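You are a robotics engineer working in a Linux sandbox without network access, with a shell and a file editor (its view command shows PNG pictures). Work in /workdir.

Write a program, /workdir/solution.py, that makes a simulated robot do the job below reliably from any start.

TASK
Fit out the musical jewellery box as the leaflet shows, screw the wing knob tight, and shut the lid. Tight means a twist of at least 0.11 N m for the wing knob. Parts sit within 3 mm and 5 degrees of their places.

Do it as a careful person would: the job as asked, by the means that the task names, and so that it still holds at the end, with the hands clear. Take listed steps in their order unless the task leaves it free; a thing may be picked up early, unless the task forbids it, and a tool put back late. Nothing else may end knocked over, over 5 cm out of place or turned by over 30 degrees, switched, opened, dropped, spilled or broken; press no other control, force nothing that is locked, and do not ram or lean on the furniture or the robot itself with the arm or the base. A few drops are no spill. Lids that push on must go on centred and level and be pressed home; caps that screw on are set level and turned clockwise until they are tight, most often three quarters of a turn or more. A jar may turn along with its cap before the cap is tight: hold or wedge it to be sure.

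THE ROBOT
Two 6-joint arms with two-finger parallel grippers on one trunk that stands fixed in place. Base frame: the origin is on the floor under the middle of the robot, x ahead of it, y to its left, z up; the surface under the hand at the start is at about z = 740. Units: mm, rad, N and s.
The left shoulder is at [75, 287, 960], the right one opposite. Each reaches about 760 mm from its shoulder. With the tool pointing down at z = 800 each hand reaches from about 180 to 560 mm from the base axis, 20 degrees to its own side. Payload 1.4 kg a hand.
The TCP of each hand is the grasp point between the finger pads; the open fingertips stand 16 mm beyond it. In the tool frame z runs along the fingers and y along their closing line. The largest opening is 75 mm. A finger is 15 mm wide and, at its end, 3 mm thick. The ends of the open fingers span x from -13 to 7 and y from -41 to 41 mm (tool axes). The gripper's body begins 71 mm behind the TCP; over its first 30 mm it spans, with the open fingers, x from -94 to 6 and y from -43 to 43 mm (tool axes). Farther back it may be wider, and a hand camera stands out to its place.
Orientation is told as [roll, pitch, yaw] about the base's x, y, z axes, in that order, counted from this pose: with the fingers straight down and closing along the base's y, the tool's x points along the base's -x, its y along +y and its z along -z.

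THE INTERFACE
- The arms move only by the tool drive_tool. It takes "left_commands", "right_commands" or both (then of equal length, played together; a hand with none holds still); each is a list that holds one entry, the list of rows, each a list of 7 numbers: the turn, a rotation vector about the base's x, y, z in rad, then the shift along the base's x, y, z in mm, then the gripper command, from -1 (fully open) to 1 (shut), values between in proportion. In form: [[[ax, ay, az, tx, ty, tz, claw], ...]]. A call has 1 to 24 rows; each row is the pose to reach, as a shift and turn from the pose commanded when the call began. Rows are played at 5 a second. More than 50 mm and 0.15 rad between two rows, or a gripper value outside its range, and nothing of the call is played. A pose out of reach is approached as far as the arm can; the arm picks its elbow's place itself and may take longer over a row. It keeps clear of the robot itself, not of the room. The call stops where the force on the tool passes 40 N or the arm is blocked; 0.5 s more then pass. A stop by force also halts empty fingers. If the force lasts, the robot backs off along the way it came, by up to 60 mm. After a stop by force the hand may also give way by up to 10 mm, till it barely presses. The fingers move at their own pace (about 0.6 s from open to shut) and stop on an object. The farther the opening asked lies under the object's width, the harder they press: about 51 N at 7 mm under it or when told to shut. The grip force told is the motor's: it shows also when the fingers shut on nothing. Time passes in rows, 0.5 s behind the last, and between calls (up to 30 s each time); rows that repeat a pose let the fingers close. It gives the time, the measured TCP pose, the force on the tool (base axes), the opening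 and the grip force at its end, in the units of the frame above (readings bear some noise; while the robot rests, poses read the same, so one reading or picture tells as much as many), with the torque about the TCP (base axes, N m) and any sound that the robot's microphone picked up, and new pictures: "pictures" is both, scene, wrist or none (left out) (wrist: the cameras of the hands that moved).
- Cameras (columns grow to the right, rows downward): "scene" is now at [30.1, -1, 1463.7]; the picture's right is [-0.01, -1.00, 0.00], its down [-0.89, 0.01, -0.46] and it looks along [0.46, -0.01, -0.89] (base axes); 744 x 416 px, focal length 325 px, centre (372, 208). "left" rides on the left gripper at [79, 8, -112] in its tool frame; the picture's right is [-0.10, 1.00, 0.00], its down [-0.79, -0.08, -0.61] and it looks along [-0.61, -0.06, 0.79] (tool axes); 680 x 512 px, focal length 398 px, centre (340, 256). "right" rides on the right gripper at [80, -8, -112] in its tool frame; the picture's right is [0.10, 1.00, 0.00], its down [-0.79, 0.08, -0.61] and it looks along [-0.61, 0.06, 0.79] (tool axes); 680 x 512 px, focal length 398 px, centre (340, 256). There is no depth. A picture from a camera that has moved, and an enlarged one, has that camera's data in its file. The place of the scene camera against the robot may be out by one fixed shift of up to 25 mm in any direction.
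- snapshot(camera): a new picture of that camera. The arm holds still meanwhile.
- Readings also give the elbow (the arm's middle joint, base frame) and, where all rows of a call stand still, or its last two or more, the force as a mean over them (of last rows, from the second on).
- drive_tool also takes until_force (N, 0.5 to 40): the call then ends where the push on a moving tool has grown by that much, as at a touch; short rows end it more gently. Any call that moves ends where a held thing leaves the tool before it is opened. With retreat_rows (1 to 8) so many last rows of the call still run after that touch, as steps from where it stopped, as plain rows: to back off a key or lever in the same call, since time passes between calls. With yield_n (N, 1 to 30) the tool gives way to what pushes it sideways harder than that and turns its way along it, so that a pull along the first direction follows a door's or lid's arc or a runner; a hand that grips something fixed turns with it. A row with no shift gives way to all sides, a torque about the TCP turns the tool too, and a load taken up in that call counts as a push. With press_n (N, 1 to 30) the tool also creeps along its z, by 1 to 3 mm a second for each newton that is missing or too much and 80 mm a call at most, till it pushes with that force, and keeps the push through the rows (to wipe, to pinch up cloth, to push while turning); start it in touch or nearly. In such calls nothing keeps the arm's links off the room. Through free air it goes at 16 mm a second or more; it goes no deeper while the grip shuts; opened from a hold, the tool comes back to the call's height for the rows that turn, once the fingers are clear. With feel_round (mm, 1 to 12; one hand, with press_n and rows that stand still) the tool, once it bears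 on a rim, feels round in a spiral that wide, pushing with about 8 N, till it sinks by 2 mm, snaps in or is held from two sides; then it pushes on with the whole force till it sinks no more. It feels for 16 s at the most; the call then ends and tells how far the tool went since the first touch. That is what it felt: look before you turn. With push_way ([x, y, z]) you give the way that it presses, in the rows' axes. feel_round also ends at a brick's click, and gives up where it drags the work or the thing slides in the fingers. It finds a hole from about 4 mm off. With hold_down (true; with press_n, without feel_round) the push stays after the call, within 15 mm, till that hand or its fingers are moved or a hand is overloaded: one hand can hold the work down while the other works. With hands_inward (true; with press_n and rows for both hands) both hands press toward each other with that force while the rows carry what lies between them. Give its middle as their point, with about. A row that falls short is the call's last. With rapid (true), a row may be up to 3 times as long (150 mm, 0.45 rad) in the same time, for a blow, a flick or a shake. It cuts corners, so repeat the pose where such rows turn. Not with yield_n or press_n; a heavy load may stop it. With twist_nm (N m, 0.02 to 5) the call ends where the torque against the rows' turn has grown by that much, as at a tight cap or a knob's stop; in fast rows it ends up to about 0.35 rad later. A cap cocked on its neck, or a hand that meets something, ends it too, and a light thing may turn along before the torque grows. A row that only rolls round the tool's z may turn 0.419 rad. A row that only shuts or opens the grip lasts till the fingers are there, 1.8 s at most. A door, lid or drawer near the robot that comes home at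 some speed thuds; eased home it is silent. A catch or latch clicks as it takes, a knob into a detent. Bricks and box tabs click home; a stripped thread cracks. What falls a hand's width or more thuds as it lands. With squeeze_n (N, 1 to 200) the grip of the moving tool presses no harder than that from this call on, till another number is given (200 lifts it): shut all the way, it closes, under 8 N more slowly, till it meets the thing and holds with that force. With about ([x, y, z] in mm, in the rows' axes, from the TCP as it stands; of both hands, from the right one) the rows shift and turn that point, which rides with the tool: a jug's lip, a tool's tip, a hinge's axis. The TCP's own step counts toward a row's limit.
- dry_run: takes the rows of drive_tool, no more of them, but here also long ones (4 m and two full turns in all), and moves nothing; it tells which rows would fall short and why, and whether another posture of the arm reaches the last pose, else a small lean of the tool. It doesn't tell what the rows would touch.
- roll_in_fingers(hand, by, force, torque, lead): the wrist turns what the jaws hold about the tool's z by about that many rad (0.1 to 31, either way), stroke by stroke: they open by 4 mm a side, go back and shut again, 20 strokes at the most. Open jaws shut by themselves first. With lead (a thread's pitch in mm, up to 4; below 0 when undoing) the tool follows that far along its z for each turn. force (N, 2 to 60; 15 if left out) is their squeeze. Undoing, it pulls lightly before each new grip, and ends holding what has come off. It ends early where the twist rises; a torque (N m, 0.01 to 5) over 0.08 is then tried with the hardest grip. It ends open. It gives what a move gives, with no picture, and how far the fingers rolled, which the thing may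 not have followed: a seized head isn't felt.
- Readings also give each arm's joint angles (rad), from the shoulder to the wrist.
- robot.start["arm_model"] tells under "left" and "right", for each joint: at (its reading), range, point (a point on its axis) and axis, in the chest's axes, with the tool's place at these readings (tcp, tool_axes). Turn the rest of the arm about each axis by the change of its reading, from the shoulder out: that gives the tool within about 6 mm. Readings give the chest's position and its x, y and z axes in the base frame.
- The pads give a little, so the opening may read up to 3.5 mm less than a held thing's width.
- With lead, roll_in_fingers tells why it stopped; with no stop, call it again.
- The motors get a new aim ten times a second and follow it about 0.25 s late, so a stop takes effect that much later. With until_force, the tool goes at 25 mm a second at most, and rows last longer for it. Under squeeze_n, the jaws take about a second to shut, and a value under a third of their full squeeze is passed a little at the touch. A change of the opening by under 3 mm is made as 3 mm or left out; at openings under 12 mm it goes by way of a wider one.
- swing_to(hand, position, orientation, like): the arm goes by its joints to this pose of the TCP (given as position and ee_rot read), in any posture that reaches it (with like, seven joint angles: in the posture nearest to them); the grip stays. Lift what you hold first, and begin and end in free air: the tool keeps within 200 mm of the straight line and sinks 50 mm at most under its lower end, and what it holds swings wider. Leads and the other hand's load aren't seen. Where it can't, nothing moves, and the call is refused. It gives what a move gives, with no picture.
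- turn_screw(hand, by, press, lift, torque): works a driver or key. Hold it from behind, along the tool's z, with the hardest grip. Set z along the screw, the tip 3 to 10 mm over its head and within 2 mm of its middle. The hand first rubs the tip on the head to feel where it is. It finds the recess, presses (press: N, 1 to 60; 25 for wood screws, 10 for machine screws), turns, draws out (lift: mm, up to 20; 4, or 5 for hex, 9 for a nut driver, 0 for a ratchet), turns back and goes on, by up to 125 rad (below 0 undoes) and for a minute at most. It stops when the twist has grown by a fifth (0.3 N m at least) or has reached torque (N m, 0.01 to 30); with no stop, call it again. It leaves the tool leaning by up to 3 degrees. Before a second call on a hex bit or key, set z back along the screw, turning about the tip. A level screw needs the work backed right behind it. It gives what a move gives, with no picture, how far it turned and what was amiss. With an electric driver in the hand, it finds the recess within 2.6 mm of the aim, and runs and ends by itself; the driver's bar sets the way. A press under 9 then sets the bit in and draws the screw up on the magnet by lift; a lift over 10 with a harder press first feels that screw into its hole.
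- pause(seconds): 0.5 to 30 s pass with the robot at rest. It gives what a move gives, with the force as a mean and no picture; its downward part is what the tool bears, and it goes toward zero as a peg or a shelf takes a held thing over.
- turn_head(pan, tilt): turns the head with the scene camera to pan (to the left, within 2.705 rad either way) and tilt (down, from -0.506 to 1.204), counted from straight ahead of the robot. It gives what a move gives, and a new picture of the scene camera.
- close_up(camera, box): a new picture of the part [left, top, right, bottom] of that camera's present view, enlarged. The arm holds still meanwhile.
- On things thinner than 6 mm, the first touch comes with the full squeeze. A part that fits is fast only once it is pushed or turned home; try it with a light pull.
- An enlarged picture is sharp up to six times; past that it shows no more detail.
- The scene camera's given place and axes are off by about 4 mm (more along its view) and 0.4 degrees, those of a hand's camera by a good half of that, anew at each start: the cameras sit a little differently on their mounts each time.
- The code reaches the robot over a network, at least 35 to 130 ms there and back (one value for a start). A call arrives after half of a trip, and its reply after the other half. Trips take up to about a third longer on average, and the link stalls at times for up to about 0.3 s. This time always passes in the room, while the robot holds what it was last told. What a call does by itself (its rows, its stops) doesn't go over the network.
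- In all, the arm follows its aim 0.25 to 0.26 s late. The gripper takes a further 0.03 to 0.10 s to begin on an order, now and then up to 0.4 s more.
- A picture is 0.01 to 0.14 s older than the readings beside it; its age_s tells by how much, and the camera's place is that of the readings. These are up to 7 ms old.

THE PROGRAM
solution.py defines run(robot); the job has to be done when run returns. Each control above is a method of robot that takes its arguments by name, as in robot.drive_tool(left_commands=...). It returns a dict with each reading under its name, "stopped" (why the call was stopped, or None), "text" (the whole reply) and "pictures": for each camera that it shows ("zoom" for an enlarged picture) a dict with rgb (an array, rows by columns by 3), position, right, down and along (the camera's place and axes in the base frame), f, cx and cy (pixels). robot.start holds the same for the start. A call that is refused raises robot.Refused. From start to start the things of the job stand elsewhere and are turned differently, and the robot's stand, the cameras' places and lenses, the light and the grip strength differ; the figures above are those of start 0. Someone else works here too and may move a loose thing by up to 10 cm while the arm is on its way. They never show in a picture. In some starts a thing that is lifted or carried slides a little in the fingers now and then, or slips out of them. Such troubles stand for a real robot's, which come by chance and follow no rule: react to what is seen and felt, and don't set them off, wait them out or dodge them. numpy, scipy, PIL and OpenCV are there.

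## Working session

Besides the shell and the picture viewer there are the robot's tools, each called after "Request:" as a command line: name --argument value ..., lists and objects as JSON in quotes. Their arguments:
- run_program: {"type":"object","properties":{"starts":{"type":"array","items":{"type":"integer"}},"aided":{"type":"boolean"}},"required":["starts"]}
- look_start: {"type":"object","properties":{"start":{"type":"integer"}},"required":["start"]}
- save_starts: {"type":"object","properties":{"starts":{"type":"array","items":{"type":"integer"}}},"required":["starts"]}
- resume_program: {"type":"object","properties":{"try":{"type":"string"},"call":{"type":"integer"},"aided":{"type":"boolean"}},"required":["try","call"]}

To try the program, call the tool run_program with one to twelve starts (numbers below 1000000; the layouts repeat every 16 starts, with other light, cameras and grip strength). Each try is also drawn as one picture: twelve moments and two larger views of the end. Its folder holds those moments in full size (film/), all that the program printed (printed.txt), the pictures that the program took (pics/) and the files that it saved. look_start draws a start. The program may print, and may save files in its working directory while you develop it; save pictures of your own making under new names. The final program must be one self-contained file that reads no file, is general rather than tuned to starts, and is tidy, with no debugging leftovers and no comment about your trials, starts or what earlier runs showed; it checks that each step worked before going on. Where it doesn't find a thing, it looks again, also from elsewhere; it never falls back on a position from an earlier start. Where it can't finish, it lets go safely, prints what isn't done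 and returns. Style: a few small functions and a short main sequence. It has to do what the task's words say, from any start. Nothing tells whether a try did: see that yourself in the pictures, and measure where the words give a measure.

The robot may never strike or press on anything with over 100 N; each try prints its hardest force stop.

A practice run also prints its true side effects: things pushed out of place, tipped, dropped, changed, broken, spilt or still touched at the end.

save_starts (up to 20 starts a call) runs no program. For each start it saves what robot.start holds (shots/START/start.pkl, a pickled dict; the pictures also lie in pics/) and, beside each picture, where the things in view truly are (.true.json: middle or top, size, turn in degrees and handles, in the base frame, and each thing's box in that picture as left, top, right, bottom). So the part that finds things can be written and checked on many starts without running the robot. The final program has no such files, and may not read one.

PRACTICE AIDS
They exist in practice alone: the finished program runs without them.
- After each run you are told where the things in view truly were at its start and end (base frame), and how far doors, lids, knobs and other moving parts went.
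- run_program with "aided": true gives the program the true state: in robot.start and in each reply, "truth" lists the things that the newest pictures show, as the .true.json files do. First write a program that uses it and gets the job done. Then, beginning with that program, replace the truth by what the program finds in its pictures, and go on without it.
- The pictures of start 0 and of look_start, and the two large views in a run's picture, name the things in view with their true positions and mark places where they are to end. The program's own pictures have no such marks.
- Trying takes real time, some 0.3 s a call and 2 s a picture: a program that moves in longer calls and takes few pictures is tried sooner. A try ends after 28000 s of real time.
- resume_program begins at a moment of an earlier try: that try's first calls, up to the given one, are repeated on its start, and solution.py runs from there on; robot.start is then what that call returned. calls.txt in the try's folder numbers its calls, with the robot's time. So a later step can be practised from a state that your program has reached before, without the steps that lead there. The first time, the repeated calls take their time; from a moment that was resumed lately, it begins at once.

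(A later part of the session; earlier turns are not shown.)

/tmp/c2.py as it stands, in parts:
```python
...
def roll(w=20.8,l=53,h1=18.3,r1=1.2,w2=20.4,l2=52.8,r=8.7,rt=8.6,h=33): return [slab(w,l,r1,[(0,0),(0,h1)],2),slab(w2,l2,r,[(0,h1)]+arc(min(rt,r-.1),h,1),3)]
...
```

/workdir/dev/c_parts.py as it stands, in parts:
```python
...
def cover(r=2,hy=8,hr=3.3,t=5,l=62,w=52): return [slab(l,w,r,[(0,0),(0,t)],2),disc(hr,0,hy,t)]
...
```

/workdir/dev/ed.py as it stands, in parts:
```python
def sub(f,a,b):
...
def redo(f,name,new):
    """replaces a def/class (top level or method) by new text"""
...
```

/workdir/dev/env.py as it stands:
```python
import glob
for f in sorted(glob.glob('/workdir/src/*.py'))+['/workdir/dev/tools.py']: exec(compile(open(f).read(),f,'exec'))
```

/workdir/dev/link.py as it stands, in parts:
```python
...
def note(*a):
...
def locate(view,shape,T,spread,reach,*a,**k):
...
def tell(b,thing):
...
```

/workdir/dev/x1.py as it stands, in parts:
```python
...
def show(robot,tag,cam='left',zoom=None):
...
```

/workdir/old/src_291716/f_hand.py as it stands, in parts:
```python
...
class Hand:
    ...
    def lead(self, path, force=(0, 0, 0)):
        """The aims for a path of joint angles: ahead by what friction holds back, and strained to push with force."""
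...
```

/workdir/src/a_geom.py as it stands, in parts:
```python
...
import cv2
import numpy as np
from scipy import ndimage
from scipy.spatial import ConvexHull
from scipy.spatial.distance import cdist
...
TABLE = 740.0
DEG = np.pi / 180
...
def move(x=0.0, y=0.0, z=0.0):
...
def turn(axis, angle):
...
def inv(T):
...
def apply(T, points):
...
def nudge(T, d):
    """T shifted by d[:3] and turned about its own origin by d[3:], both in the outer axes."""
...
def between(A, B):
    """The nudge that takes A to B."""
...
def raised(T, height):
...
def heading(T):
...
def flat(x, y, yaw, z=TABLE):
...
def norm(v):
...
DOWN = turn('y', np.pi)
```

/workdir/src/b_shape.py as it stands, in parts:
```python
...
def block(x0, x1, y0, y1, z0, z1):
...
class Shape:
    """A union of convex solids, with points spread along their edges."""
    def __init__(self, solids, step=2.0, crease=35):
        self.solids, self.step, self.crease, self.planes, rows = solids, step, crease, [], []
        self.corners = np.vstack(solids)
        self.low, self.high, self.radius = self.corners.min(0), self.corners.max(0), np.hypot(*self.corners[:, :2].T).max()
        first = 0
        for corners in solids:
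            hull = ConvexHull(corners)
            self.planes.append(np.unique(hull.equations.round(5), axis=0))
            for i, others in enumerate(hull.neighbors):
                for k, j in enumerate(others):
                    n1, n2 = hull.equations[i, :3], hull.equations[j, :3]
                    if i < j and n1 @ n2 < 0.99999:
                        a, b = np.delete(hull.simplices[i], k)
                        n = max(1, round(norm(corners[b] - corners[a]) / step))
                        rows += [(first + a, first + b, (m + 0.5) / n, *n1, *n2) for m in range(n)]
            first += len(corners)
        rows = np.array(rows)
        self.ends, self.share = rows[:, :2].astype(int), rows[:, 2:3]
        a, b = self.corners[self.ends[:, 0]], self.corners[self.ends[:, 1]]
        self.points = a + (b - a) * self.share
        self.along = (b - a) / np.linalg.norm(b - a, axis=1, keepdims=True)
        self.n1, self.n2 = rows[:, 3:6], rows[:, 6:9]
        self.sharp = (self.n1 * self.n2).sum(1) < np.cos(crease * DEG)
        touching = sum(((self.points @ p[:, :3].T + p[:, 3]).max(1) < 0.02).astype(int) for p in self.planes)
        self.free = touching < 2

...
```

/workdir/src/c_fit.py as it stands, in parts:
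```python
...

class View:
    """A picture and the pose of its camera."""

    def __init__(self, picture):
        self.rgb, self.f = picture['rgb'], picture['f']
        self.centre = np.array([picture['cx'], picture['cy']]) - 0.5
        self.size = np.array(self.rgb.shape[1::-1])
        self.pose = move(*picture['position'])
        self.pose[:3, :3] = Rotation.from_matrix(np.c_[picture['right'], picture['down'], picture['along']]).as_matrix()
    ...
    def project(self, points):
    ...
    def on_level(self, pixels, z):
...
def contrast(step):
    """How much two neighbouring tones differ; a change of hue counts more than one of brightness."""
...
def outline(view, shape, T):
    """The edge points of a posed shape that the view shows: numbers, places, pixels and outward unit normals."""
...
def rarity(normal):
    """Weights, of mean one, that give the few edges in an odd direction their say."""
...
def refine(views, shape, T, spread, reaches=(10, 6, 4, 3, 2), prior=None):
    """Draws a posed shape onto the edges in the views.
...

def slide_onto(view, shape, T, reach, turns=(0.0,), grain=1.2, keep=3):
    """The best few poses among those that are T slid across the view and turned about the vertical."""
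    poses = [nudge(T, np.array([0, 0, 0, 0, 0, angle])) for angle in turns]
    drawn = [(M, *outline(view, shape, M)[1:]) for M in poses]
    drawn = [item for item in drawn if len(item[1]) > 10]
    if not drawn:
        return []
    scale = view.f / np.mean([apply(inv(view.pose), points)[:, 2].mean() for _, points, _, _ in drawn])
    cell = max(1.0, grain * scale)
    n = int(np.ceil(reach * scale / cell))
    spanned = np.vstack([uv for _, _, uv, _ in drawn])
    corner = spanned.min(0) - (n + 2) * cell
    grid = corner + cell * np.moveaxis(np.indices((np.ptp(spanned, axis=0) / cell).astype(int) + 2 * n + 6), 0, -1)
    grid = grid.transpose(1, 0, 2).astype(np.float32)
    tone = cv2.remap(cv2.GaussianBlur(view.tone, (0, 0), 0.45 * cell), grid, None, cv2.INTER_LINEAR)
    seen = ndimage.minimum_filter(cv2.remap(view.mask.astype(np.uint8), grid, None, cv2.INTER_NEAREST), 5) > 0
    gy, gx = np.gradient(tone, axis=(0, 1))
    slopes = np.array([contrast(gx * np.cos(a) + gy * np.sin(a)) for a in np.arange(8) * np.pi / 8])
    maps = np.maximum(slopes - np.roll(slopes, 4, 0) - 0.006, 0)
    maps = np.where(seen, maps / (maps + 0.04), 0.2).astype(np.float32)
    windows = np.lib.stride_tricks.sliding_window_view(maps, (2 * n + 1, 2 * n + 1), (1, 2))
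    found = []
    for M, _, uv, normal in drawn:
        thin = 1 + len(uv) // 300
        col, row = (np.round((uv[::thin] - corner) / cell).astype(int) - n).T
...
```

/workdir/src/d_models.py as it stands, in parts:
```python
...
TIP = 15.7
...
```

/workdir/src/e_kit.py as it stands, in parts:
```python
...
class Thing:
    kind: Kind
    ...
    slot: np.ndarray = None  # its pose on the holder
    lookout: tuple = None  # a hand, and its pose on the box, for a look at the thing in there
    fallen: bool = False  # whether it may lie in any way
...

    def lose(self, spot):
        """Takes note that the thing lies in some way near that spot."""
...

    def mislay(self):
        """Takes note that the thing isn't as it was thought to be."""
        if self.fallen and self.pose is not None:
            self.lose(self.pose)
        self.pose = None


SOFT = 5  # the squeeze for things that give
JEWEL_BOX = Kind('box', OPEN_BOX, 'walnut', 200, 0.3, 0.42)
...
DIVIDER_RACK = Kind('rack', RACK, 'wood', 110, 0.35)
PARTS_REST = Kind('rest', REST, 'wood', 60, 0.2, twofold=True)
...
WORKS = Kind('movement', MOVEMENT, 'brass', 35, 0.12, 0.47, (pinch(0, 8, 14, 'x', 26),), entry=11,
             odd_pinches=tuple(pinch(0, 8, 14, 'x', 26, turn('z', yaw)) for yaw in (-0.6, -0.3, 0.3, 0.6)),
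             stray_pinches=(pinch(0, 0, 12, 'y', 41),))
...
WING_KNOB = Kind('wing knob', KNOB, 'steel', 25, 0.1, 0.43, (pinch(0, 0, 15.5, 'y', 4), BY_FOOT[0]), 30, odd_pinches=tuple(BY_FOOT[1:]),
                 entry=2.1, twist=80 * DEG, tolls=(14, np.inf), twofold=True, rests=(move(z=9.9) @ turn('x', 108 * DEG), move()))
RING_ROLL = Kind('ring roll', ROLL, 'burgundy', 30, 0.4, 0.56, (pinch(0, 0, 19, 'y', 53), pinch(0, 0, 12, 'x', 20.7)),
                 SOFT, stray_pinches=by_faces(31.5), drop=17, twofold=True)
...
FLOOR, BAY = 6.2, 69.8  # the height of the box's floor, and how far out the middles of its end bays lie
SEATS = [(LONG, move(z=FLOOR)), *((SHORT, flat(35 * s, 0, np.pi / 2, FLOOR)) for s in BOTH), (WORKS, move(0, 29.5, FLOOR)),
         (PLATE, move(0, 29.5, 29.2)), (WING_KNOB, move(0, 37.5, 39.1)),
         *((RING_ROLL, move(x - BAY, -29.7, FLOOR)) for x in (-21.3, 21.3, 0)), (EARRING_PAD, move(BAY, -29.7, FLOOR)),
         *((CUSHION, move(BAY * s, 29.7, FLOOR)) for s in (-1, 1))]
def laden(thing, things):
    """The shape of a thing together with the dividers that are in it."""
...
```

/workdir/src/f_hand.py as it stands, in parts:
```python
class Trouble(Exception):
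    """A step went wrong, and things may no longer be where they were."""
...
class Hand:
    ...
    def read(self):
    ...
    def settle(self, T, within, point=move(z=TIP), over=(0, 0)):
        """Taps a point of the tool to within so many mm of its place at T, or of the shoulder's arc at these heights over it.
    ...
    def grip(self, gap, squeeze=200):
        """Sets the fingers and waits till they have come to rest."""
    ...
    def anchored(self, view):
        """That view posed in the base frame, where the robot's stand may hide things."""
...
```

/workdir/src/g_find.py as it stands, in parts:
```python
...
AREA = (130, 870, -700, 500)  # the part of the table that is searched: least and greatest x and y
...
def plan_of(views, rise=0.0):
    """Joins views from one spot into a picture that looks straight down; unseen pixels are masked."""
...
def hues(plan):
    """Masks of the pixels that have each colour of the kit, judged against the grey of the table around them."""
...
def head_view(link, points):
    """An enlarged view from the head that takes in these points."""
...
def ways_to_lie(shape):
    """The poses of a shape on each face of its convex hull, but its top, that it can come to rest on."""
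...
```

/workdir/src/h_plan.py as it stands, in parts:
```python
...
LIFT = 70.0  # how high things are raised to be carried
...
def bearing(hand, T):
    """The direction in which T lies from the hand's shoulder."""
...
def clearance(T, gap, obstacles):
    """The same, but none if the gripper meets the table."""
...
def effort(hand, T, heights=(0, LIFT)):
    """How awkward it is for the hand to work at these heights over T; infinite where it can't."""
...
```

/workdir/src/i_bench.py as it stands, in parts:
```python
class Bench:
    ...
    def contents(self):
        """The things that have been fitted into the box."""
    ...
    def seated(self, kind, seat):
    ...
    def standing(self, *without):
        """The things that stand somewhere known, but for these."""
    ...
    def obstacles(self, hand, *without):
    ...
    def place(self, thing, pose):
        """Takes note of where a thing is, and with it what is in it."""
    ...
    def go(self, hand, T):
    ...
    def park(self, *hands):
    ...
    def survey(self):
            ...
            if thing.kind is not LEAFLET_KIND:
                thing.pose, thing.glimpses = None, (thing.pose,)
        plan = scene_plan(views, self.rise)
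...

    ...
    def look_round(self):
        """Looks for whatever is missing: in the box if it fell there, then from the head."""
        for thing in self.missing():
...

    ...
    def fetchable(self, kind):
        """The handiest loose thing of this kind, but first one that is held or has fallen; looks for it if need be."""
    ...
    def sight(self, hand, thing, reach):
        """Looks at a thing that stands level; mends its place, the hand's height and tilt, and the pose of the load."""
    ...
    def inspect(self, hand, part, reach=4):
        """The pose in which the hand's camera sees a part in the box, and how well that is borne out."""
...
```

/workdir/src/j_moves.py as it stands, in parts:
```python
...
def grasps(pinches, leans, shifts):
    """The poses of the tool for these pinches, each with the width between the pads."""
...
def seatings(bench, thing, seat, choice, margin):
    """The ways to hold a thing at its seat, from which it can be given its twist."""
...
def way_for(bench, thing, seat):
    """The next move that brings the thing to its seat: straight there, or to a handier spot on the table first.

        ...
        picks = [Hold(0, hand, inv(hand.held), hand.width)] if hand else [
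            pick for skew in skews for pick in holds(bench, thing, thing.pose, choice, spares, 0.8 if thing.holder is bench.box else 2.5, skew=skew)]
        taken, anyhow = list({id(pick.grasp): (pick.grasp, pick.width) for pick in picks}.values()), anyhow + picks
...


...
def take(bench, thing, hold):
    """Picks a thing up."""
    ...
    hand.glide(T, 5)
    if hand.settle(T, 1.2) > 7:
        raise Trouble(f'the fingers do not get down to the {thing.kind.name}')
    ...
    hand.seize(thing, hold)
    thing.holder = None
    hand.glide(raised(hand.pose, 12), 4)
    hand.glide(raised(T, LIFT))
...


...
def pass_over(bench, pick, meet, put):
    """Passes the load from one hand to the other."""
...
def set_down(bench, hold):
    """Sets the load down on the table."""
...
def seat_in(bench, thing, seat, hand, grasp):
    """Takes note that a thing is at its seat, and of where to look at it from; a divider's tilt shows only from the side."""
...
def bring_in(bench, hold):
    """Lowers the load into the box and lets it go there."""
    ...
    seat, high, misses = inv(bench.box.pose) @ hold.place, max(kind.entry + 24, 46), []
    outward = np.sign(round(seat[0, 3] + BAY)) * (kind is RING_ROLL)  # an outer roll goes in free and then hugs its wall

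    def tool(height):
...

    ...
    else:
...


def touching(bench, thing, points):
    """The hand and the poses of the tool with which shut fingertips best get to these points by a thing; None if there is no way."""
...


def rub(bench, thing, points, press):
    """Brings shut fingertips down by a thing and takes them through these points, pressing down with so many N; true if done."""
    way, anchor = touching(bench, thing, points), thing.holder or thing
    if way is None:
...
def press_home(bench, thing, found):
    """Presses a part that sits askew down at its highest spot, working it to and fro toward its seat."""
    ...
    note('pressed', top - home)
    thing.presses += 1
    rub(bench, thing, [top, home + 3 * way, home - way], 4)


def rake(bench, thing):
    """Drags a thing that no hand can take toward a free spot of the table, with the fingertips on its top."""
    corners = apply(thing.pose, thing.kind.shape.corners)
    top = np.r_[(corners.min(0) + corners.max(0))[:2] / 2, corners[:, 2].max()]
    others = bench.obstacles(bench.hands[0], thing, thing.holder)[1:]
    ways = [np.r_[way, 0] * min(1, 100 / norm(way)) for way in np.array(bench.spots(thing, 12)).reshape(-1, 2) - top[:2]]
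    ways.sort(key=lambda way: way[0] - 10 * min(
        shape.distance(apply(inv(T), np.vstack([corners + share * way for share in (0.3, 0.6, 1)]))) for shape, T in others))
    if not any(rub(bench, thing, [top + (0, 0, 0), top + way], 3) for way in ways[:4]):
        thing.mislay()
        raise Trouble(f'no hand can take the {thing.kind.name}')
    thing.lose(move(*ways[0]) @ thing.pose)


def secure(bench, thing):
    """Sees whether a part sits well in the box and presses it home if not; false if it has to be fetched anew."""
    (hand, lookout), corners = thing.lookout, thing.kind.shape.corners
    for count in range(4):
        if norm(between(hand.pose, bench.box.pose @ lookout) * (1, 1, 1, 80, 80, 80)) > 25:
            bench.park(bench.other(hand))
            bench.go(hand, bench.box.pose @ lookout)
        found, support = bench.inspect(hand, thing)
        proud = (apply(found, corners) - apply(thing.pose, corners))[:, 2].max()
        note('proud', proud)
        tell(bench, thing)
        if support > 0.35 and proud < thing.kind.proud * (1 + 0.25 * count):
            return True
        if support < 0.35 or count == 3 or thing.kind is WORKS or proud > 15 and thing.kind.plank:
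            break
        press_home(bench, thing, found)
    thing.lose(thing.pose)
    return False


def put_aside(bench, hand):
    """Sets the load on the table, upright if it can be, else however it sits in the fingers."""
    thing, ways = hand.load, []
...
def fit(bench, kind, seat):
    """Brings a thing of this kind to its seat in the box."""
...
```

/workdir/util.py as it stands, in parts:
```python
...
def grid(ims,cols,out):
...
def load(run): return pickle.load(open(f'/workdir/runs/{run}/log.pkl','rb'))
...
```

View /tmp/a.png

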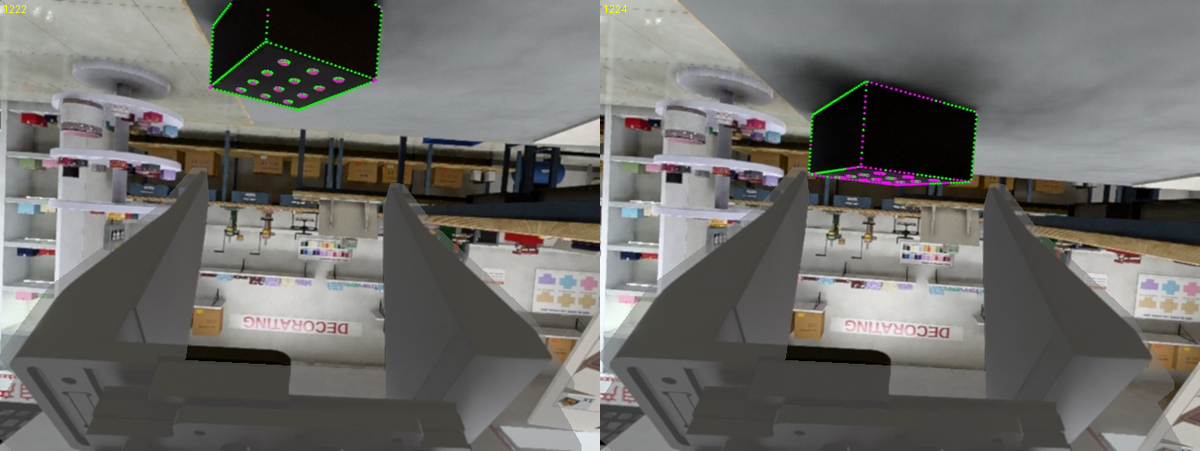

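```bash
cd /workdir && cat > /tmp/t.py <<'E'
exec(open('/workdir/dev/env.py').read())
import glob
ims=[Image.open(f) for f in sorted(glob.glob('/workdir/runs/050_start141/stray*.jpg'))[:2]+sorted(glob.glob('/workdir/runs/050_start136/stray*.jpg'))[:2]]
ims=[i.resize((700,700*i.height//i.width)) for i in ims]
grid(ims,2,'/tmp/a.png')
E
python3 /tmp/t.py; python3 - <<'E'
import pickle
L=pickle.load(open('/workdir/runs/049_start114/log.pkl','rb'))
for e in L[736:760]:
    t=e['r'].get('truth')
    if t:
        t=t['things'] if isinstance(t,dict) else t
        print([x for x in t if 'roll' in x['name']][:3]); break
E
```

```text
[{'name': 'ring roll', 'centre': [428.0, -362.0, 757.0], 'size': [21.0, 53.0, 33.0], 'yaw': 102.0, 'tilt': 0, 'foot_top_z': [740.0, 773.0]}, {'name': 'ring roll', 'centre': [388.0, 50.0, 763.0], 'size': [21.0, 53.0, 33.0], 'yaw': 91.0, 'tilt': 0, 'foot_top_z': [746.0, 779.0]}, {'name': 'ring roll', 'centre': [552.0, -398.0, 757.0], 'size': [21.0, 53.0, 33.0], 'yaw': -102.0, 'tilt': 0, 'foot_top_z': [740.0, 773.0]}]
```

View /tmp/a.png

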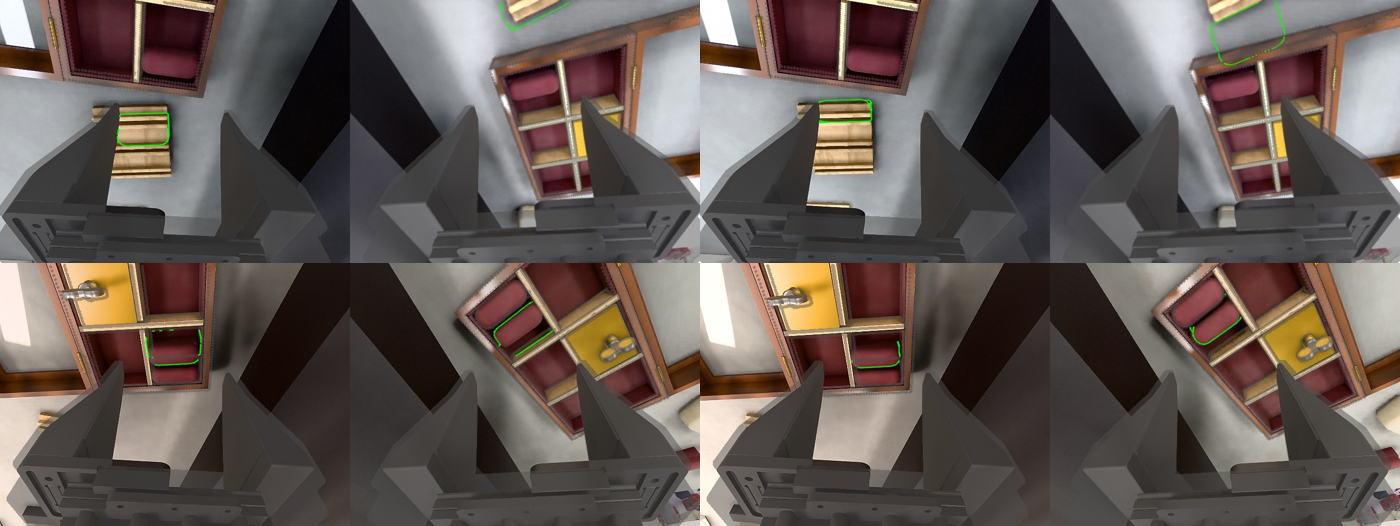

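```bash
cd /workdir && cat > /tmp/e.py <<'E'
exec(open('/workdir/dev/ed.py').read())
# edge maps as a function of their own
sub('c_fit.py','''    gy, gx = np.gradient(tone, axis=(0, 1))
    slopes = np.array([contrast(gx * np.cos(a) + gy * np.sin(a)) for a in np.arange(8) * np.pi / 8])
    maps = np.maximum(slopes - np.roll(slopes, 4, 0) - 0.006, 0)
    maps = np.where(seen, maps / (maps + 0.04), 0.2).astype(np.float32)
    windows = np.lib.stride_tricks.sliding_window_view(maps, (2 * n + 1, 2 * n + 1), (1, 2))
''','''    windows = sliding_window_view(np.where(seen, edge_maps(tone), UNSEEN), (2 * n + 1, 2 * n + 1), (1, 2))
''')
sub('c_fit.py','''def slide_onto(''','''def edge_maps(tone):
    """Edge strength, from 0 to 1, across each of eight directions."""
    gy, gx = np.gradient(tone, axis=(0, 1))
    slopes = np.array([contrast(gx * np.cos(a) + gy * np.sin(a)) for a in np.arange(8) * np.pi / 8], np.float32)
    maps = np.maximum(slopes - np.roll(slopes, 4, 0) - 0.006, 0)
    return maps / (maps + 0.04)


def slide_onto(''')
sub('c_fit.py','''class View:''','''UNSEEN = 0.2  # the edge strength that is assumed where nothing can be seen


class View:''')
sub('a_geom.py',"import numpy as np\n","import numpy as np\nfrom numpy.lib.stride_tricks import sliding_window_view\n")
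redo('g_find.py','stray','')
open('/workdir/src/g_stray.py','w').write('''

# ---------------------------------------------------------------- finding things that have fallen among others

ROLL_AWAY = 54  # how far from under the place of its fall a thing is sought


class Relief:
    """The heights of known shapes, at every mm round a spot."""

    def __init__(self, known, spot, reach):
        self.corner = np.round(spot[:2, 3]) - reach
        grid = self.corner + np.moveaxis(np.indices((2 * reach + 1,) * 2), 0, -1)
        self.heights = np.full(grid.shape[:2], TABLE, np.float32)
        for T, planes in ((T, planes) for shape, T in known for planes in shape.planes):
            normals = planes[:, :3] @ T[:3, :3].T
            under = normals[:, 2] < -1e-3
            z = (normals @ T[:3, 3] - planes[:, 3] - grid @ normals[:, :2].T) / np.where(under, normals[:, 2], normals[:, 2] + 2e-3)
            top = z[..., ~under].min(-1)
            np.maximum(self.heights, top, self.heights, where=top > z[..., under].max(-1), casting='unsafe')

    def cells(self, points):
        return tuple(np.moveaxis(np.clip(np.round(points[..., :2] - self.corner), 0, len(self.heights) - 1).astype(int), -1, 0))

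    def lift(self, points):
        """How far the points have to be raised to rest on the relief."""
        return (self.heights[self.cells(points)] - points[:, 2]).max()

    def lifts(self, points, shifts):
        """The same for each of the points' sets, shifted along x and y by each of these evenly spaced mm."""
        windows = sliding_window_view(self.heights, (shifts[-1] - shifts[0] + 1,) * 2)[..., shifts - shifts[0], :][..., 0:1] if False else \\
            sliding_window_view(self.heights, (shifts[-1] - shifts[0] + 1,) * 2)[..., ::shifts[1] - shifts[0], ::shifts[1] - shifts[0]]
        return (windows[self.cells(points + shifts[0])] - points[..., 2, None, None].astype(np.float32)).max(-3)


class Clues:
    """What a view shows of a thing of some colour that lies on a relief."""

    def __init__(self, view, relief, kind):
        self.plan, self.share = plan_of([view]), kind.share
        mask, self.plan.mask = self.plan.mask, plan_of([view], bare=True).mask
        self.colour = hues(self.plan)[kind.colour]
        self.plan.mask = np.ones_like(mask)
        edges = edge_maps(self.plan.tone) * ndimage.minimum_filter(mask, 3)
        self.edges = ndimage.gaussian_filter(ndimage.maximum_filter(np.where(mask, edges, UNSEEN), (1, 3, 3)), (0, 1, 1))
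        self.cover = np.zeros(mask.shape)  # the height at which each ray meets the relief
        pixels = np.moveaxis(np.indices(mask.shape)[::-1], 0, -1)
        for z in np.arange(TABLE + 4, relief.heights.max(), 3):
            self.cover[relief.heights[relief.cells(self.plan.on_level(pixels, z))].reshape(mask.shape) > z] = z

    def at(self, points):
        """The rows and columns of the points in the plan, and which of the points show."""
        col, row = np.moveaxis(np.clip(self.plan.project(points).round().astype(int), 0, self.plan.size - 1), -1, 0)
        return row, col, self.cover[row, col] < points[..., 2] + 2

    def rate(self, shape, T, shifts):
        """How well the edges, and how well the colour, bear out the shape at T under each of these shifts."""
        _, points, _, normal = outline(self.plan, shape, T)
        if len(points) < 10:
            return np.full(len(shifts), UNSEEN), np.ones(len(shifts))
        points, (sector, weight) = points[::1 + len(points) // 60], rarity(normal[::1 + len(points) // 60])
        row, col, shown = self.at(points + shifts[:, None])
        edges = np.average(np.where(shown, self.edges[sector, row, col], UNSEEN), 1, weight)
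        row, col, shown = self.at(0.6 * points + 0.4 * apply(T, (shape.low + shape.high) / 2) + shifts[:, None])
        return edges, 0.5 + 0.5 * np.minimum(1, ((self.colour[row, col] & shown).sum(1) + 1) / (self.share * shown.sum(1) + 1))


def core(shape, rest):
    """Points of a shape, drawn in from its sides as it lies in that way, so that it slips into tight openings."""
    middle, half = (shape.low + shape.high) / 2, (shape.high - shape.low) / 2
    points = shape.points[np.unique(np.round(shape.points / 4), axis=0, return_index=True)[1]]
    return middle + (points - middle) * (1 - np.minimum(2.5 * (1 - abs(rest[2, :3])) / half, 1))


def landings(kind, relief, spot):
    """The poses in which a thing may come to rest near a spot, as pairs of one pose and the shifts of that."""
    shape, steps = kind.shape, np.arange(-ROLL_AWAY, ROLL_AWAY + 1, 3)
    middle = (shape.low + shape.high) / 2
    for rest in (move(), *(rest for rest in ways_to_lie(shape) if rest[2, 2] < 0.9)):
        centred, points = move(*-apply(rest, middle)) @ rest, core(shape, rest)
        half = np.ptp(apply(rest, shape.corners), axis=0) / 2
        pitches, rolls = (np.clip(np.array([-17, -10, -4, 0, 4, 10, 17]) / max(size, 20), -0.75, 0.75) for size in half[:2])
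        for yaw in np.arange(0, np.pi * (2 - kind.twofold), min(0.3, 4.5 / norm(half[:2]))):
            poses = np.array([[flat(*spot[:2, 3], yaw, TABLE + 20) @ turn('y', pitch) @ turn('x', roll) @ centred for roll in rolls] for pitch in pitches])
            lifts = relief.lifts(points @ poses[..., :3, :3].swapaxes(2, 3) + poses[..., None, :3, 3], steps)
            steady = lifts < ndimage.minimum_filter(lifts, (3, 3, 1, 1)) + 0.3
            for i, j in np.argwhere(steady.any((2, 3))):
                yield poses[i, j], np.c_[steps[np.argwhere(steady[i, j])], lifts[i, j][steady[i, j]]]


def stray(views, known, kind, spot):
    """The merit and the pose of the best fit of a thing that lies anyhow among known shapes, near the pose that it fell from."""
    shape, guesses = kind.shape, []
    middle = move(*apply(spot, (shape.low + shape.high) / 2))
    relief = Relief(known, middle, int(shape.radius + ROLL_AWAY + 30))
    for view in views:
        view.bare = view.mask
        view.blockers += [(other, T, -1) for other, T in known]
        drawn = np.zeros(view.mask.shape, bool)
        drawn[tuple(np.vstack([outline(view, *item)[2] for item in known]).round().astype(int).T[::-1])] = True
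        view.mask = view.mask & ~ndimage.binary_dilation(drawn, iterations=3)
    clues, coarse = [Clues(view, relief, kind) for view in views], Shape(shape.solids, max(1.5, shape.radius / 20), shape.crease)
    for T, shifts in landings(kind, relief, middle):
        edges, colour = np.mean([clue.rate(coarse, T, shifts) for clue in clues], axis=0)
        guesses.append(((edges * colour).max(), move(*shifts[(edges * colour).argmax()]) @ T))

    def merit(T, support):
        shown = np.mean([len(outline(view, shape, T)[0]) / len(shape.edges(apply(inv(T), view.eye))) for view in views])
        colour = np.mean([clue.rate(coarse, T, np.zeros((1, 3)))[1] for clue in clues])
        return support * shown ** 0.3 * colour * np.exp(-(relief.lift(apply(T, core(shape, T))) / 7) ** 2)

    fits = [refine(views, shape, T, (3, 3, 2, 0.12, 0.12, 0.1), (8, 6, 4, 3, 2))[:2] for _, T in sorted(guesses, key=lambda guess: -guess[0])[:40]]
    return max(((merit(*fit), fit[0]) for fit in fits), key=lambda fit: fit[0])
''')
E
python3 /tmp/e.py; sed -n '/^def plan_of/,/^def hues/p' src/g_find.py | head -5
```

```text
def plan_of(views, rise=0.0):
    """Joins views from one spot into a picture that looks straight down; unseen pixels are masked."""
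    x0, x1, y0, y1 = AREA
    eye, size = views[0].eye + (0, 0, rise), (int((y1 - y0) * SCALE), int((x1 - x0) * SCALE))
    picture = dict(rgb=np.zeros((*size[::-1], 3), np.uint8), f=SCALE * (eye[2] - TABLE), position=eye,
```

```bash
cd /workdir && cat > /tmp/e.py <<'E'
exec(open('/workdir/dev/ed.py').read())
sub('g_find.py','def plan_of(views, rise=0.0):','def plan_of(views, rise=0.0, area=AREA):')
sub('g_find.py','    x0, x1, y0, y1 = AREA\n    eye','    x0, x1, y0, y1 = area\n    eye')
redo('g_stray.py','lifts','''
    def lifts(self, points):
        """The same for each of several sets of points, shifted along x and y by each of the SHIFTS."""
        windows = sliding_window_view(self.heights, (2 * ROLL_AWAY + 1,) * 2)[..., ::3, ::3]
        return (windows[self.cells(points - ROLL_AWAY)] - points[..., 2, None, None].astype(np.float32)).max(-3)
''')
sub('g_stray.py',"is sought\n","is sought\nSHIFTS = np.arange(-ROLL_AWAY, ROLL_AWAY + 1, 3)\n")
sub('g_stray.py','''class Clues:
    """What a view shows of a thing of some colour that lies on a relief."""

    def __init__(self, view, relief, kind):
        self.plan, self.share = plan_of([view]), kind.share
        mask, self.plan.mask = self.plan.mask, plan_of([view], bare=True).mask
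        self.colour = hues(self.plan)[kind.colour]
        self.plan.mask = np.ones_like(mask)
        edges = edge_maps(self.plan.tone) * ndimage.minimum_filter(mask, 3)
        self.edges = ndimage.gaussian_filter(ndimage.maximum_filter(np.where(mask, edges, UNSEEN), (1, 3, 3)), (0, 1, 1))
''','''def discount(view, known, width):
    """Lets the known shapes hide things in the view, and masks their own edges by so many pixels."""
    view.blockers = view.blockers + [(shape, T, -1) for shape, T in known]
    drawn = np.zeros(view.mask.shape, bool)
    for shape, T in known:
        _, _, uv, normal = outline(view, shape, T)
        for along in range(-3, 4):
            drawn[tuple((uv + along * normal[:, ::-1] * (1, -1)).round().astype(int).T[::-1])] = True
    view.mask = view.mask & ~ndimage.binary_dilation(drawn, iterations=width)


class Clues:
    """What a view shows, besides the known shapes, of a thing of some kind that lies on their relief."""

    def __init__(self, view, known, relief, kind):
        x, y = relief.corner + len(relief.heights) // 2
        self.plan, self.share = plan_of([view], area=(x - 240, x + 240, y - 240, y + 240)), kind.share
        self.colour = hues(self.plan)[kind.colour]
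        self.plan.mask = ndimage.minimum_filter(self.plan.mask, 5)
        discount(self.plan, known, 2)
        mask, self.plan.mask, self.plan.blockers = self.plan.mask, np.ones_like(self.plan.mask), []
        edges = ndimage.maximum_filter(np.where(mask, edge_maps(self.plan.tone), UNSEEN), (1, 3, 3))
        self.edges = ndimage.gaussian_filter(edges, (0, 1, 1))
''')
sub('g_stray.py','''    shape, steps = kind.shape, np.arange(-ROLL_AWAY, ROLL_AWAY + 1, 3)
    middle = (shape.low + shape.high) / 2
''','''    shape = kind.shape
''')
sub('g_stray.py',"move(*-apply(rest, middle)) @ rest","move(*-apply(rest, shape.middle)) @ rest")
sub('g_stray.py',"poses[..., None, :3, 3], steps)","poses[..., None, :3, 3])")
sub('g_stray.py',"steps[np.argwhere","SHIFTS[np.argwhere")
sub('g_stray.py',"0.4 * apply(T, (shape.low + shape.high) / 2)","0.4 * apply(T, shape.middle)")
sub('g_stray.py','''    middle, half = (shape.low + shape.high) / 2, (shape.high - shape.low) / 2
    points = shape.points[np.unique(np.round(shape.points / 4), axis=0, return_index=True)[1]]
    return middle + (points - middle) * (1 - np.minimum(2.5 * (1 - abs(rest[2, :3])) / half, 1))
''','''    points = shape.points[np.unique(np.round(shape.points / 4), axis=0, return_index=True)[1]]
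    return points - (points - shape.middle) * np.minimum(2.5 * (1 - abs(rest[2, :3])) / (shape.high - shape.middle), 1)
''')
sub('g_stray.py','''    middle = move(*apply(spot, (shape.low + shape.high) / 2))
    relief = Relief(known, middle, int(shape.radius + ROLL_AWAY + 30))
    for view in views:
        view.bare = view.mask
        view.blockers += [(other, T, -1) for other, T in known]
        drawn = np.zeros(view.mask.shape, bool)
        drawn[tuple(np.vstack([outline(view, *item)[2] for item in known]).round().astype(int).T[::-1])] = True
        view.mask = view.mask & ~ndimage.binary_dilation(drawn, iterations=3)
    clues, coarse = [Clues(view, relief, kind) for view in views], Shape(shape.solids, max(1.5, shape.radius / 20), shape.crease)
''','''    middle = move(*apply(spot, shape.middle))
    relief = Relief(known, middle, int(shape.radius + ROLL_AWAY + 30))
    clues = [Clues(view, known, relief, kind) for view in views]
    coarse = Shape(shape.solids, max(1.5, shape.radius / 20), shape.crease)
    for view in views:
        discount(view, known, 3)
''')
sub('b_shape.py',"        first = 0\n","        self.middle, first = (self.low + self.high) / 2, 0\n")
redo('i_bench.py','rummage','''
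    def views_round(self, points, anchor):
        """Views of these points from two sides and from the head, each posed by what it shows of the anchor."""
        spot, views = move(*points.mean(0)), []
        ways = [(hand, flat(*spot[:2, 3], bearing(hand, spot), TABLE + 45) @ move(-75 * lean) @ turn('y', -lean) @ turn('z', roll) @ DOWN)
                for hand in self.hands if not hand.load for lean in (0, 0.35, 0.7) for roll in (0, -0.7, 0.7, -1.4, 1.4)]
        for hand, T in sorted((way for way in ways if effort(*way, [LIFT]) < 6), key=lambda way: effort(*way, [LIFT]) - abs(way[1][1, 0])):
            if len(views) < 2 and all(norm((raised(T, LIFT) @ hand.mount)[:3, 3] - view.eye) > 75 for view in views):
                hand.grip(75)
                self.reach(hand, T)
                views.append(hand.anchored(self.sight(hand, anchor, 20)))
        self.park(*self.hands)
        view = head_view(self.link, np.vstack([points, apply(anchor.pose, anchor.kind.shape.corners)]))
        view.pose = raised(view.pose, self.rise)
        T, support = locate(view, laden(anchor, self.things), anchor.pose, (20, 20, 1, 0.003, 0.003, 0.03), 30)
        view.pose = anchor.pose @ inv(T) @ view.pose
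        note('head anchor', support, between(anchor.pose, T))
        return views + [view] * (support > 0.35)

    def rummage(self, thing):
        """Looks for a thing that has fallen on or beside others."""
        def distance(other):
            return np.linalg.norm((apply(other.pose, other.kind.shape.points) - middle)[:, :2], axis=1).min()

        spot, reach = thing.glimpses[0], thing.kind.shape.radius + ROLL_AWAY
        middle = apply(spot, thing.kind.shape.middle)
        near = [other for other in self.standing() if other.kind.colour and distance(other) < reach + 30]
        anchors = [other for other in near if other.kind in (JEWEL_BOX, DIVIDER_RACK, PARTS_REST) and distance(other) < reach]
        if anchors:
            anchor = min(anchors, key=lambda other: distance(other) - other.kind.shape.radius / 3)
            views = self.views_round(block(-reach, reach, -reach, reach, TABLE, TABLE + 30) + (*middle[:2], 0), anchor)
            merit, T = stray(views, [(other.kind.shape, other.pose) for other in near], thing.kind, spot)
            note('rummage', thing.kind.name, anchor.kind.name, merit, between(anchor.pose, T))
            if merit > 0.3:
                thing.holder, thing.slot, thing.pose = anchor, inv(anchor.pose) @ T, T
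''')
sub('i_bench.py','''        """Looks for whatever is missing: in the box if it fell there, then from the head."""''','''        """Looks for whatever is missing: where it fell, then from the head."""''')
redo('e_kit.py','mislay','''
    def mislay(self):
        """Takes note that the thing isn't as it was thought to be."""
        if self.fallen and self.pose is not None:
            self.holder, self.glimpses = None, (*self.glimpses[:1], self.pose)
        self.pose = None
''')
sub('e_kit.py',"# a hand, and its pose on the box, for a look at the thing in there","# a hand, and its pose on the box, for a look at the thing in there, till it is seen to sit well")
sub('i_bench.py',"thing.pose, thing.glimpses = None, (thing.pose,)","thing.pose, thing.glimpses = None, (*thing.glimpses[:thing.fallen], thing.pose)")
# moves
redo('j_moves.py','rake','')
redo('j_moves.py','touching','''
def touching(bench, thing, points, cant):
    """The hand and the tool's poses that best take shut fingertips through these points by a thing; None if there is no way.

    cant is the angle by which the tips lead."""
    ahead, ways = np.subtract(points[1], points[0]), []
    canted = nudge(move(), np.r_[0, 0, 0, cant * np.cross(ahead, (0, 0, 1)) / norm(ahead)])
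    for hand, lean in product(bench.hands, np.radians(range(-20, 51, 10))):
        for extra, yaw in ((0, heading(bench.box.pose) + np.pi / 2), (2, bearing(hand, thing.pose))):
            tool = canted @ flat(0, 0, yaw, 6 * abs(np.sin(lean))) @ turn('y', -lean) @ DOWN @ move(z=-TIP)
            poses = [move(*point) @ tool for point in points]
            ways.append((max(effort(hand, T) for T in poses) + extra, hand, poses))
    return next(((hand, poses) for cost, hand, poses in sorted(ways, key=lambda way: way[0]) if cost < np.inf and all(
        clearance(raised(T, 3), 0, bench.obstacles(hand, thing if k else None)) > 0.3 for k, T in enumerate(poses))), None)
''')
sub('j_moves.py','''def rub(bench, thing, points, press):''','''def rub(bench, thing, points, press=0, cant=0):''')
sub('j_moves.py',"touching(bench, thing, points), thing.holder or thing","touching(bench, thing, points, cant), thing.holder or thing")
redo('j_moves.py','adopt','')
sub('j_moves.py','''    thing.presses += 1
    rub(bench, thing, [top, home + 3 * way, home - way], 4)
''','''    thing.presses += 1
    rub(bench, thing, [top, home + 3 * way, home - way], press=4)


def shove(bench, thing, place):
    """Pushes a roll that stands in its bay sideways to a place, low down; true if the fingertips get in behind it."""
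    off = (inv(place) @ thing.pose)[0, 3]
    thing.presses += 1
    return any(rub(bench, thing, apply(place, [(off + np.sign(off) * room, 0, 5), (np.sign(off) * 11, 0, 5)]), cant=0.18)
               for room in (18, 15.5))


def excess(thing, found):
    """By how many mm a part that is found in that pose stands higher over its seat than it may."""
    corners = thing.kind.shape.corners
    return (apply(found, corners) - apply(thing.pose, corners))[:, 2].max() - thing.kind.proud * (1 + 0.15 * thing.presses)


def adopt(bench, thing):
    """Works a thing that has fallen nearly into a free seat home without lifting it; false if it lies too far off for that."""
    kind, found = thing.kind, thing.pose
    choice = grasps(kind.pinches, range(-50, 51, 10), [0])
    for seat in (seat for other, seat in SEATS if other is kind and not bench.seated(kind, seat)):
        for put in seatings(bench, thing, seat, choice, 0.5):
            off = between(move(), inv(put.place) @ found)
            aside = kind is RING_ROLL and off[2] < 4 and 2.5 < abs(off[0]) < 46
            if norm(off[aside:2]) > 6 or off[2] > 15 or norm(off[3:5]) > 22 * DEG or abs(off[5]) > 16 * DEG:
                continue
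            if aside and (thing.presses > 3 or not shove(bench, thing, put.place)):
                break
            seat_in(bench, thing, seat @ turn('z', heading(inv(bench.box.pose @ seat) @ put.place)), put.hand, put.grasp)
            note('adopt', off, aside)
            if not aside and excess(thing, found) < 0:
                thing.lookout = None
            elif not aside and (thing.presses > 2 or kind in (WORKS, WING_KNOB)):
                thing.pose, thing.slot, thing.fallen = found, inv(bench.box.pose) @ found, True
                return False
            elif not aside:
                press_home(bench, thing, found)
            return True
    return False
''')
redo('j_moves.py','secure','''
def secure(bench, thing):
    """Sees whether a part sits well in the box and presses it home if not; false if it has to be looked for anew."""
    kind = thing.kind
    while thing.lookout:
        hand, T = thing.lookout[0], bench.box.pose @ thing.lookout[1]
        if norm(between(hand.pose, T) * (1, 1, 1, 80, 80, 80)) > 25:
            bench.park(bench.other(hand))
            bench.go(hand, T)
        found, support = bench.inspect(hand, thing)
        seen, over = support > (0.52 if kind.squeeze == SOFT else 0.35), excess(thing, found)
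        note('proud', over + kind.proud)
        tell(bench, thing)
        if seen and over < 0:
            thing.lookout = None
        elif seen and over < 11 and thing.presses < 3 and kind not in (WORKS, WING_KNOB):
            press_home(bench, thing, found)
        else:
            thing.lose(thing.pose)
            return False
    return True
''')
redo('j_moves.py','fit','''
def move_on(bench, thing, seat):
    """Makes the next move that brings a thing to its seat."""
    pick, meet, put = way_for(bench, thing, seat)
    hold, failures = put if pick.hand.load else pick, thing.failures
    thing.failures += ((hold.hand, hold.place @ hold.askew),) if hold else ()  # till the move is through
    if not pick.hand.load:
        take(bench, thing, pick)
    elif put is None:
        put_aside(bench, pick.hand)
    elif meet is not None:
        pass_over(bench, pick, meet, put)
        if thing.kind.tolls[1] == np.inf:
            set_down(bench, put)
    elif put.place[2, 3] < TABLE + 2:
        set_down(bench, put)
    else:
        bring_in(bench, put)
    thing.failures = failures


def fit(bench, kind, seat):
    """Brings a thing of this kind to its seat in the box."""
    for _ in range(20):
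        thing = bench.seated(kind, seat) or bench.fetchable(kind)
        if thing in bench.contents():
            if secure(bench, thing):
                return thing
        elif thing.holder is not bench.box or not adopt(bench, thing):
            move_on(bench, thing, seat)
    raise Trouble(f'the {kind.name} does not get to its seat')
''')
sub('j_moves.py',"    thing.holder = None\n","    thing.holder, thing.presses, thing.refusals = None, 0, ()\n")
sub('j_moves.py',"hand.settle(T, 1.2) > 7","hand.settle(T, 2.4 if thing.kind.squeeze == SOFT else 1.2) > 8")
sub('j_moves.py',"0.8 if thing.holder is bench.box else 2.5","0.8 if thing.fallen and thing.holder else 2.5")
sub('j_moves.py',"""    outward = np.sign(round(seat[0, 3] + BAY)) * (kind is RING_ROLL)  # an outer roll goes in free and then hugs its wall
""","""    free = kind is RING_ROLL and not bench.seated(kind, move(-BAY, seat[1, 3]))
    outward = np.sign(round(seat[0, 3] + BAY)) * free  # an outer roll goes in free and then hugs its wall
""")
E
python3 /tmp/e.py; grep -n "skew" src/j_moves.py
```

```text
15:    askew: np.ndarray = None  # the tool's pose on the thing before that turns in between the closing fingers
24:def holds(bench, thing, place, choice, spares, margin, drop=0, skew=0):
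27:    skew turns the tool about the vertical. Ways like those that have failed cost more."""
29:        T = nudge(place @ grasp @ move(z=TIP), np.array([0, 0, 0, 0, 0, skew])) @ move(z=-TIP)
39:                    yield Hold(cost + (rise / 10) ** 2 + 4 / spare + 4 * abs(skew), hand, grasp, width, place, gap, rise,
105:    for choice, skews, spares in ((plain, [0], (32, 20, 13, 8)), (fine, [0], (32, 20, 13, 8)), (fine, (-0.5, -0.25, 0.25, 0.5), (24, 14))):
107:            pick for skew in skews for pick in holds(bench, thing, thing.pose, choice, spares, 0.8 if thing.fallen and thing.holder else 2.5, skew=skew)]
143:    bench.reach(hand, thing.pose @ hold.askew)
145:        hand.glide(raised(thing.pose @ hold.askew, height))
147:    if feel_table(hand, thing.pose @ hold.askew):
149:    T = thing.pose @ hold.askew
198:    taker.seize(thing, replace(put, askew=put.grasp))
415:    """Presses a part that sits askew down at its highest spot, working it to and fro toward its seat."""
512:    thing.failures += ((hold.hand, hold.place @ hold.askew),) if hold else ()  # till the move is through
```

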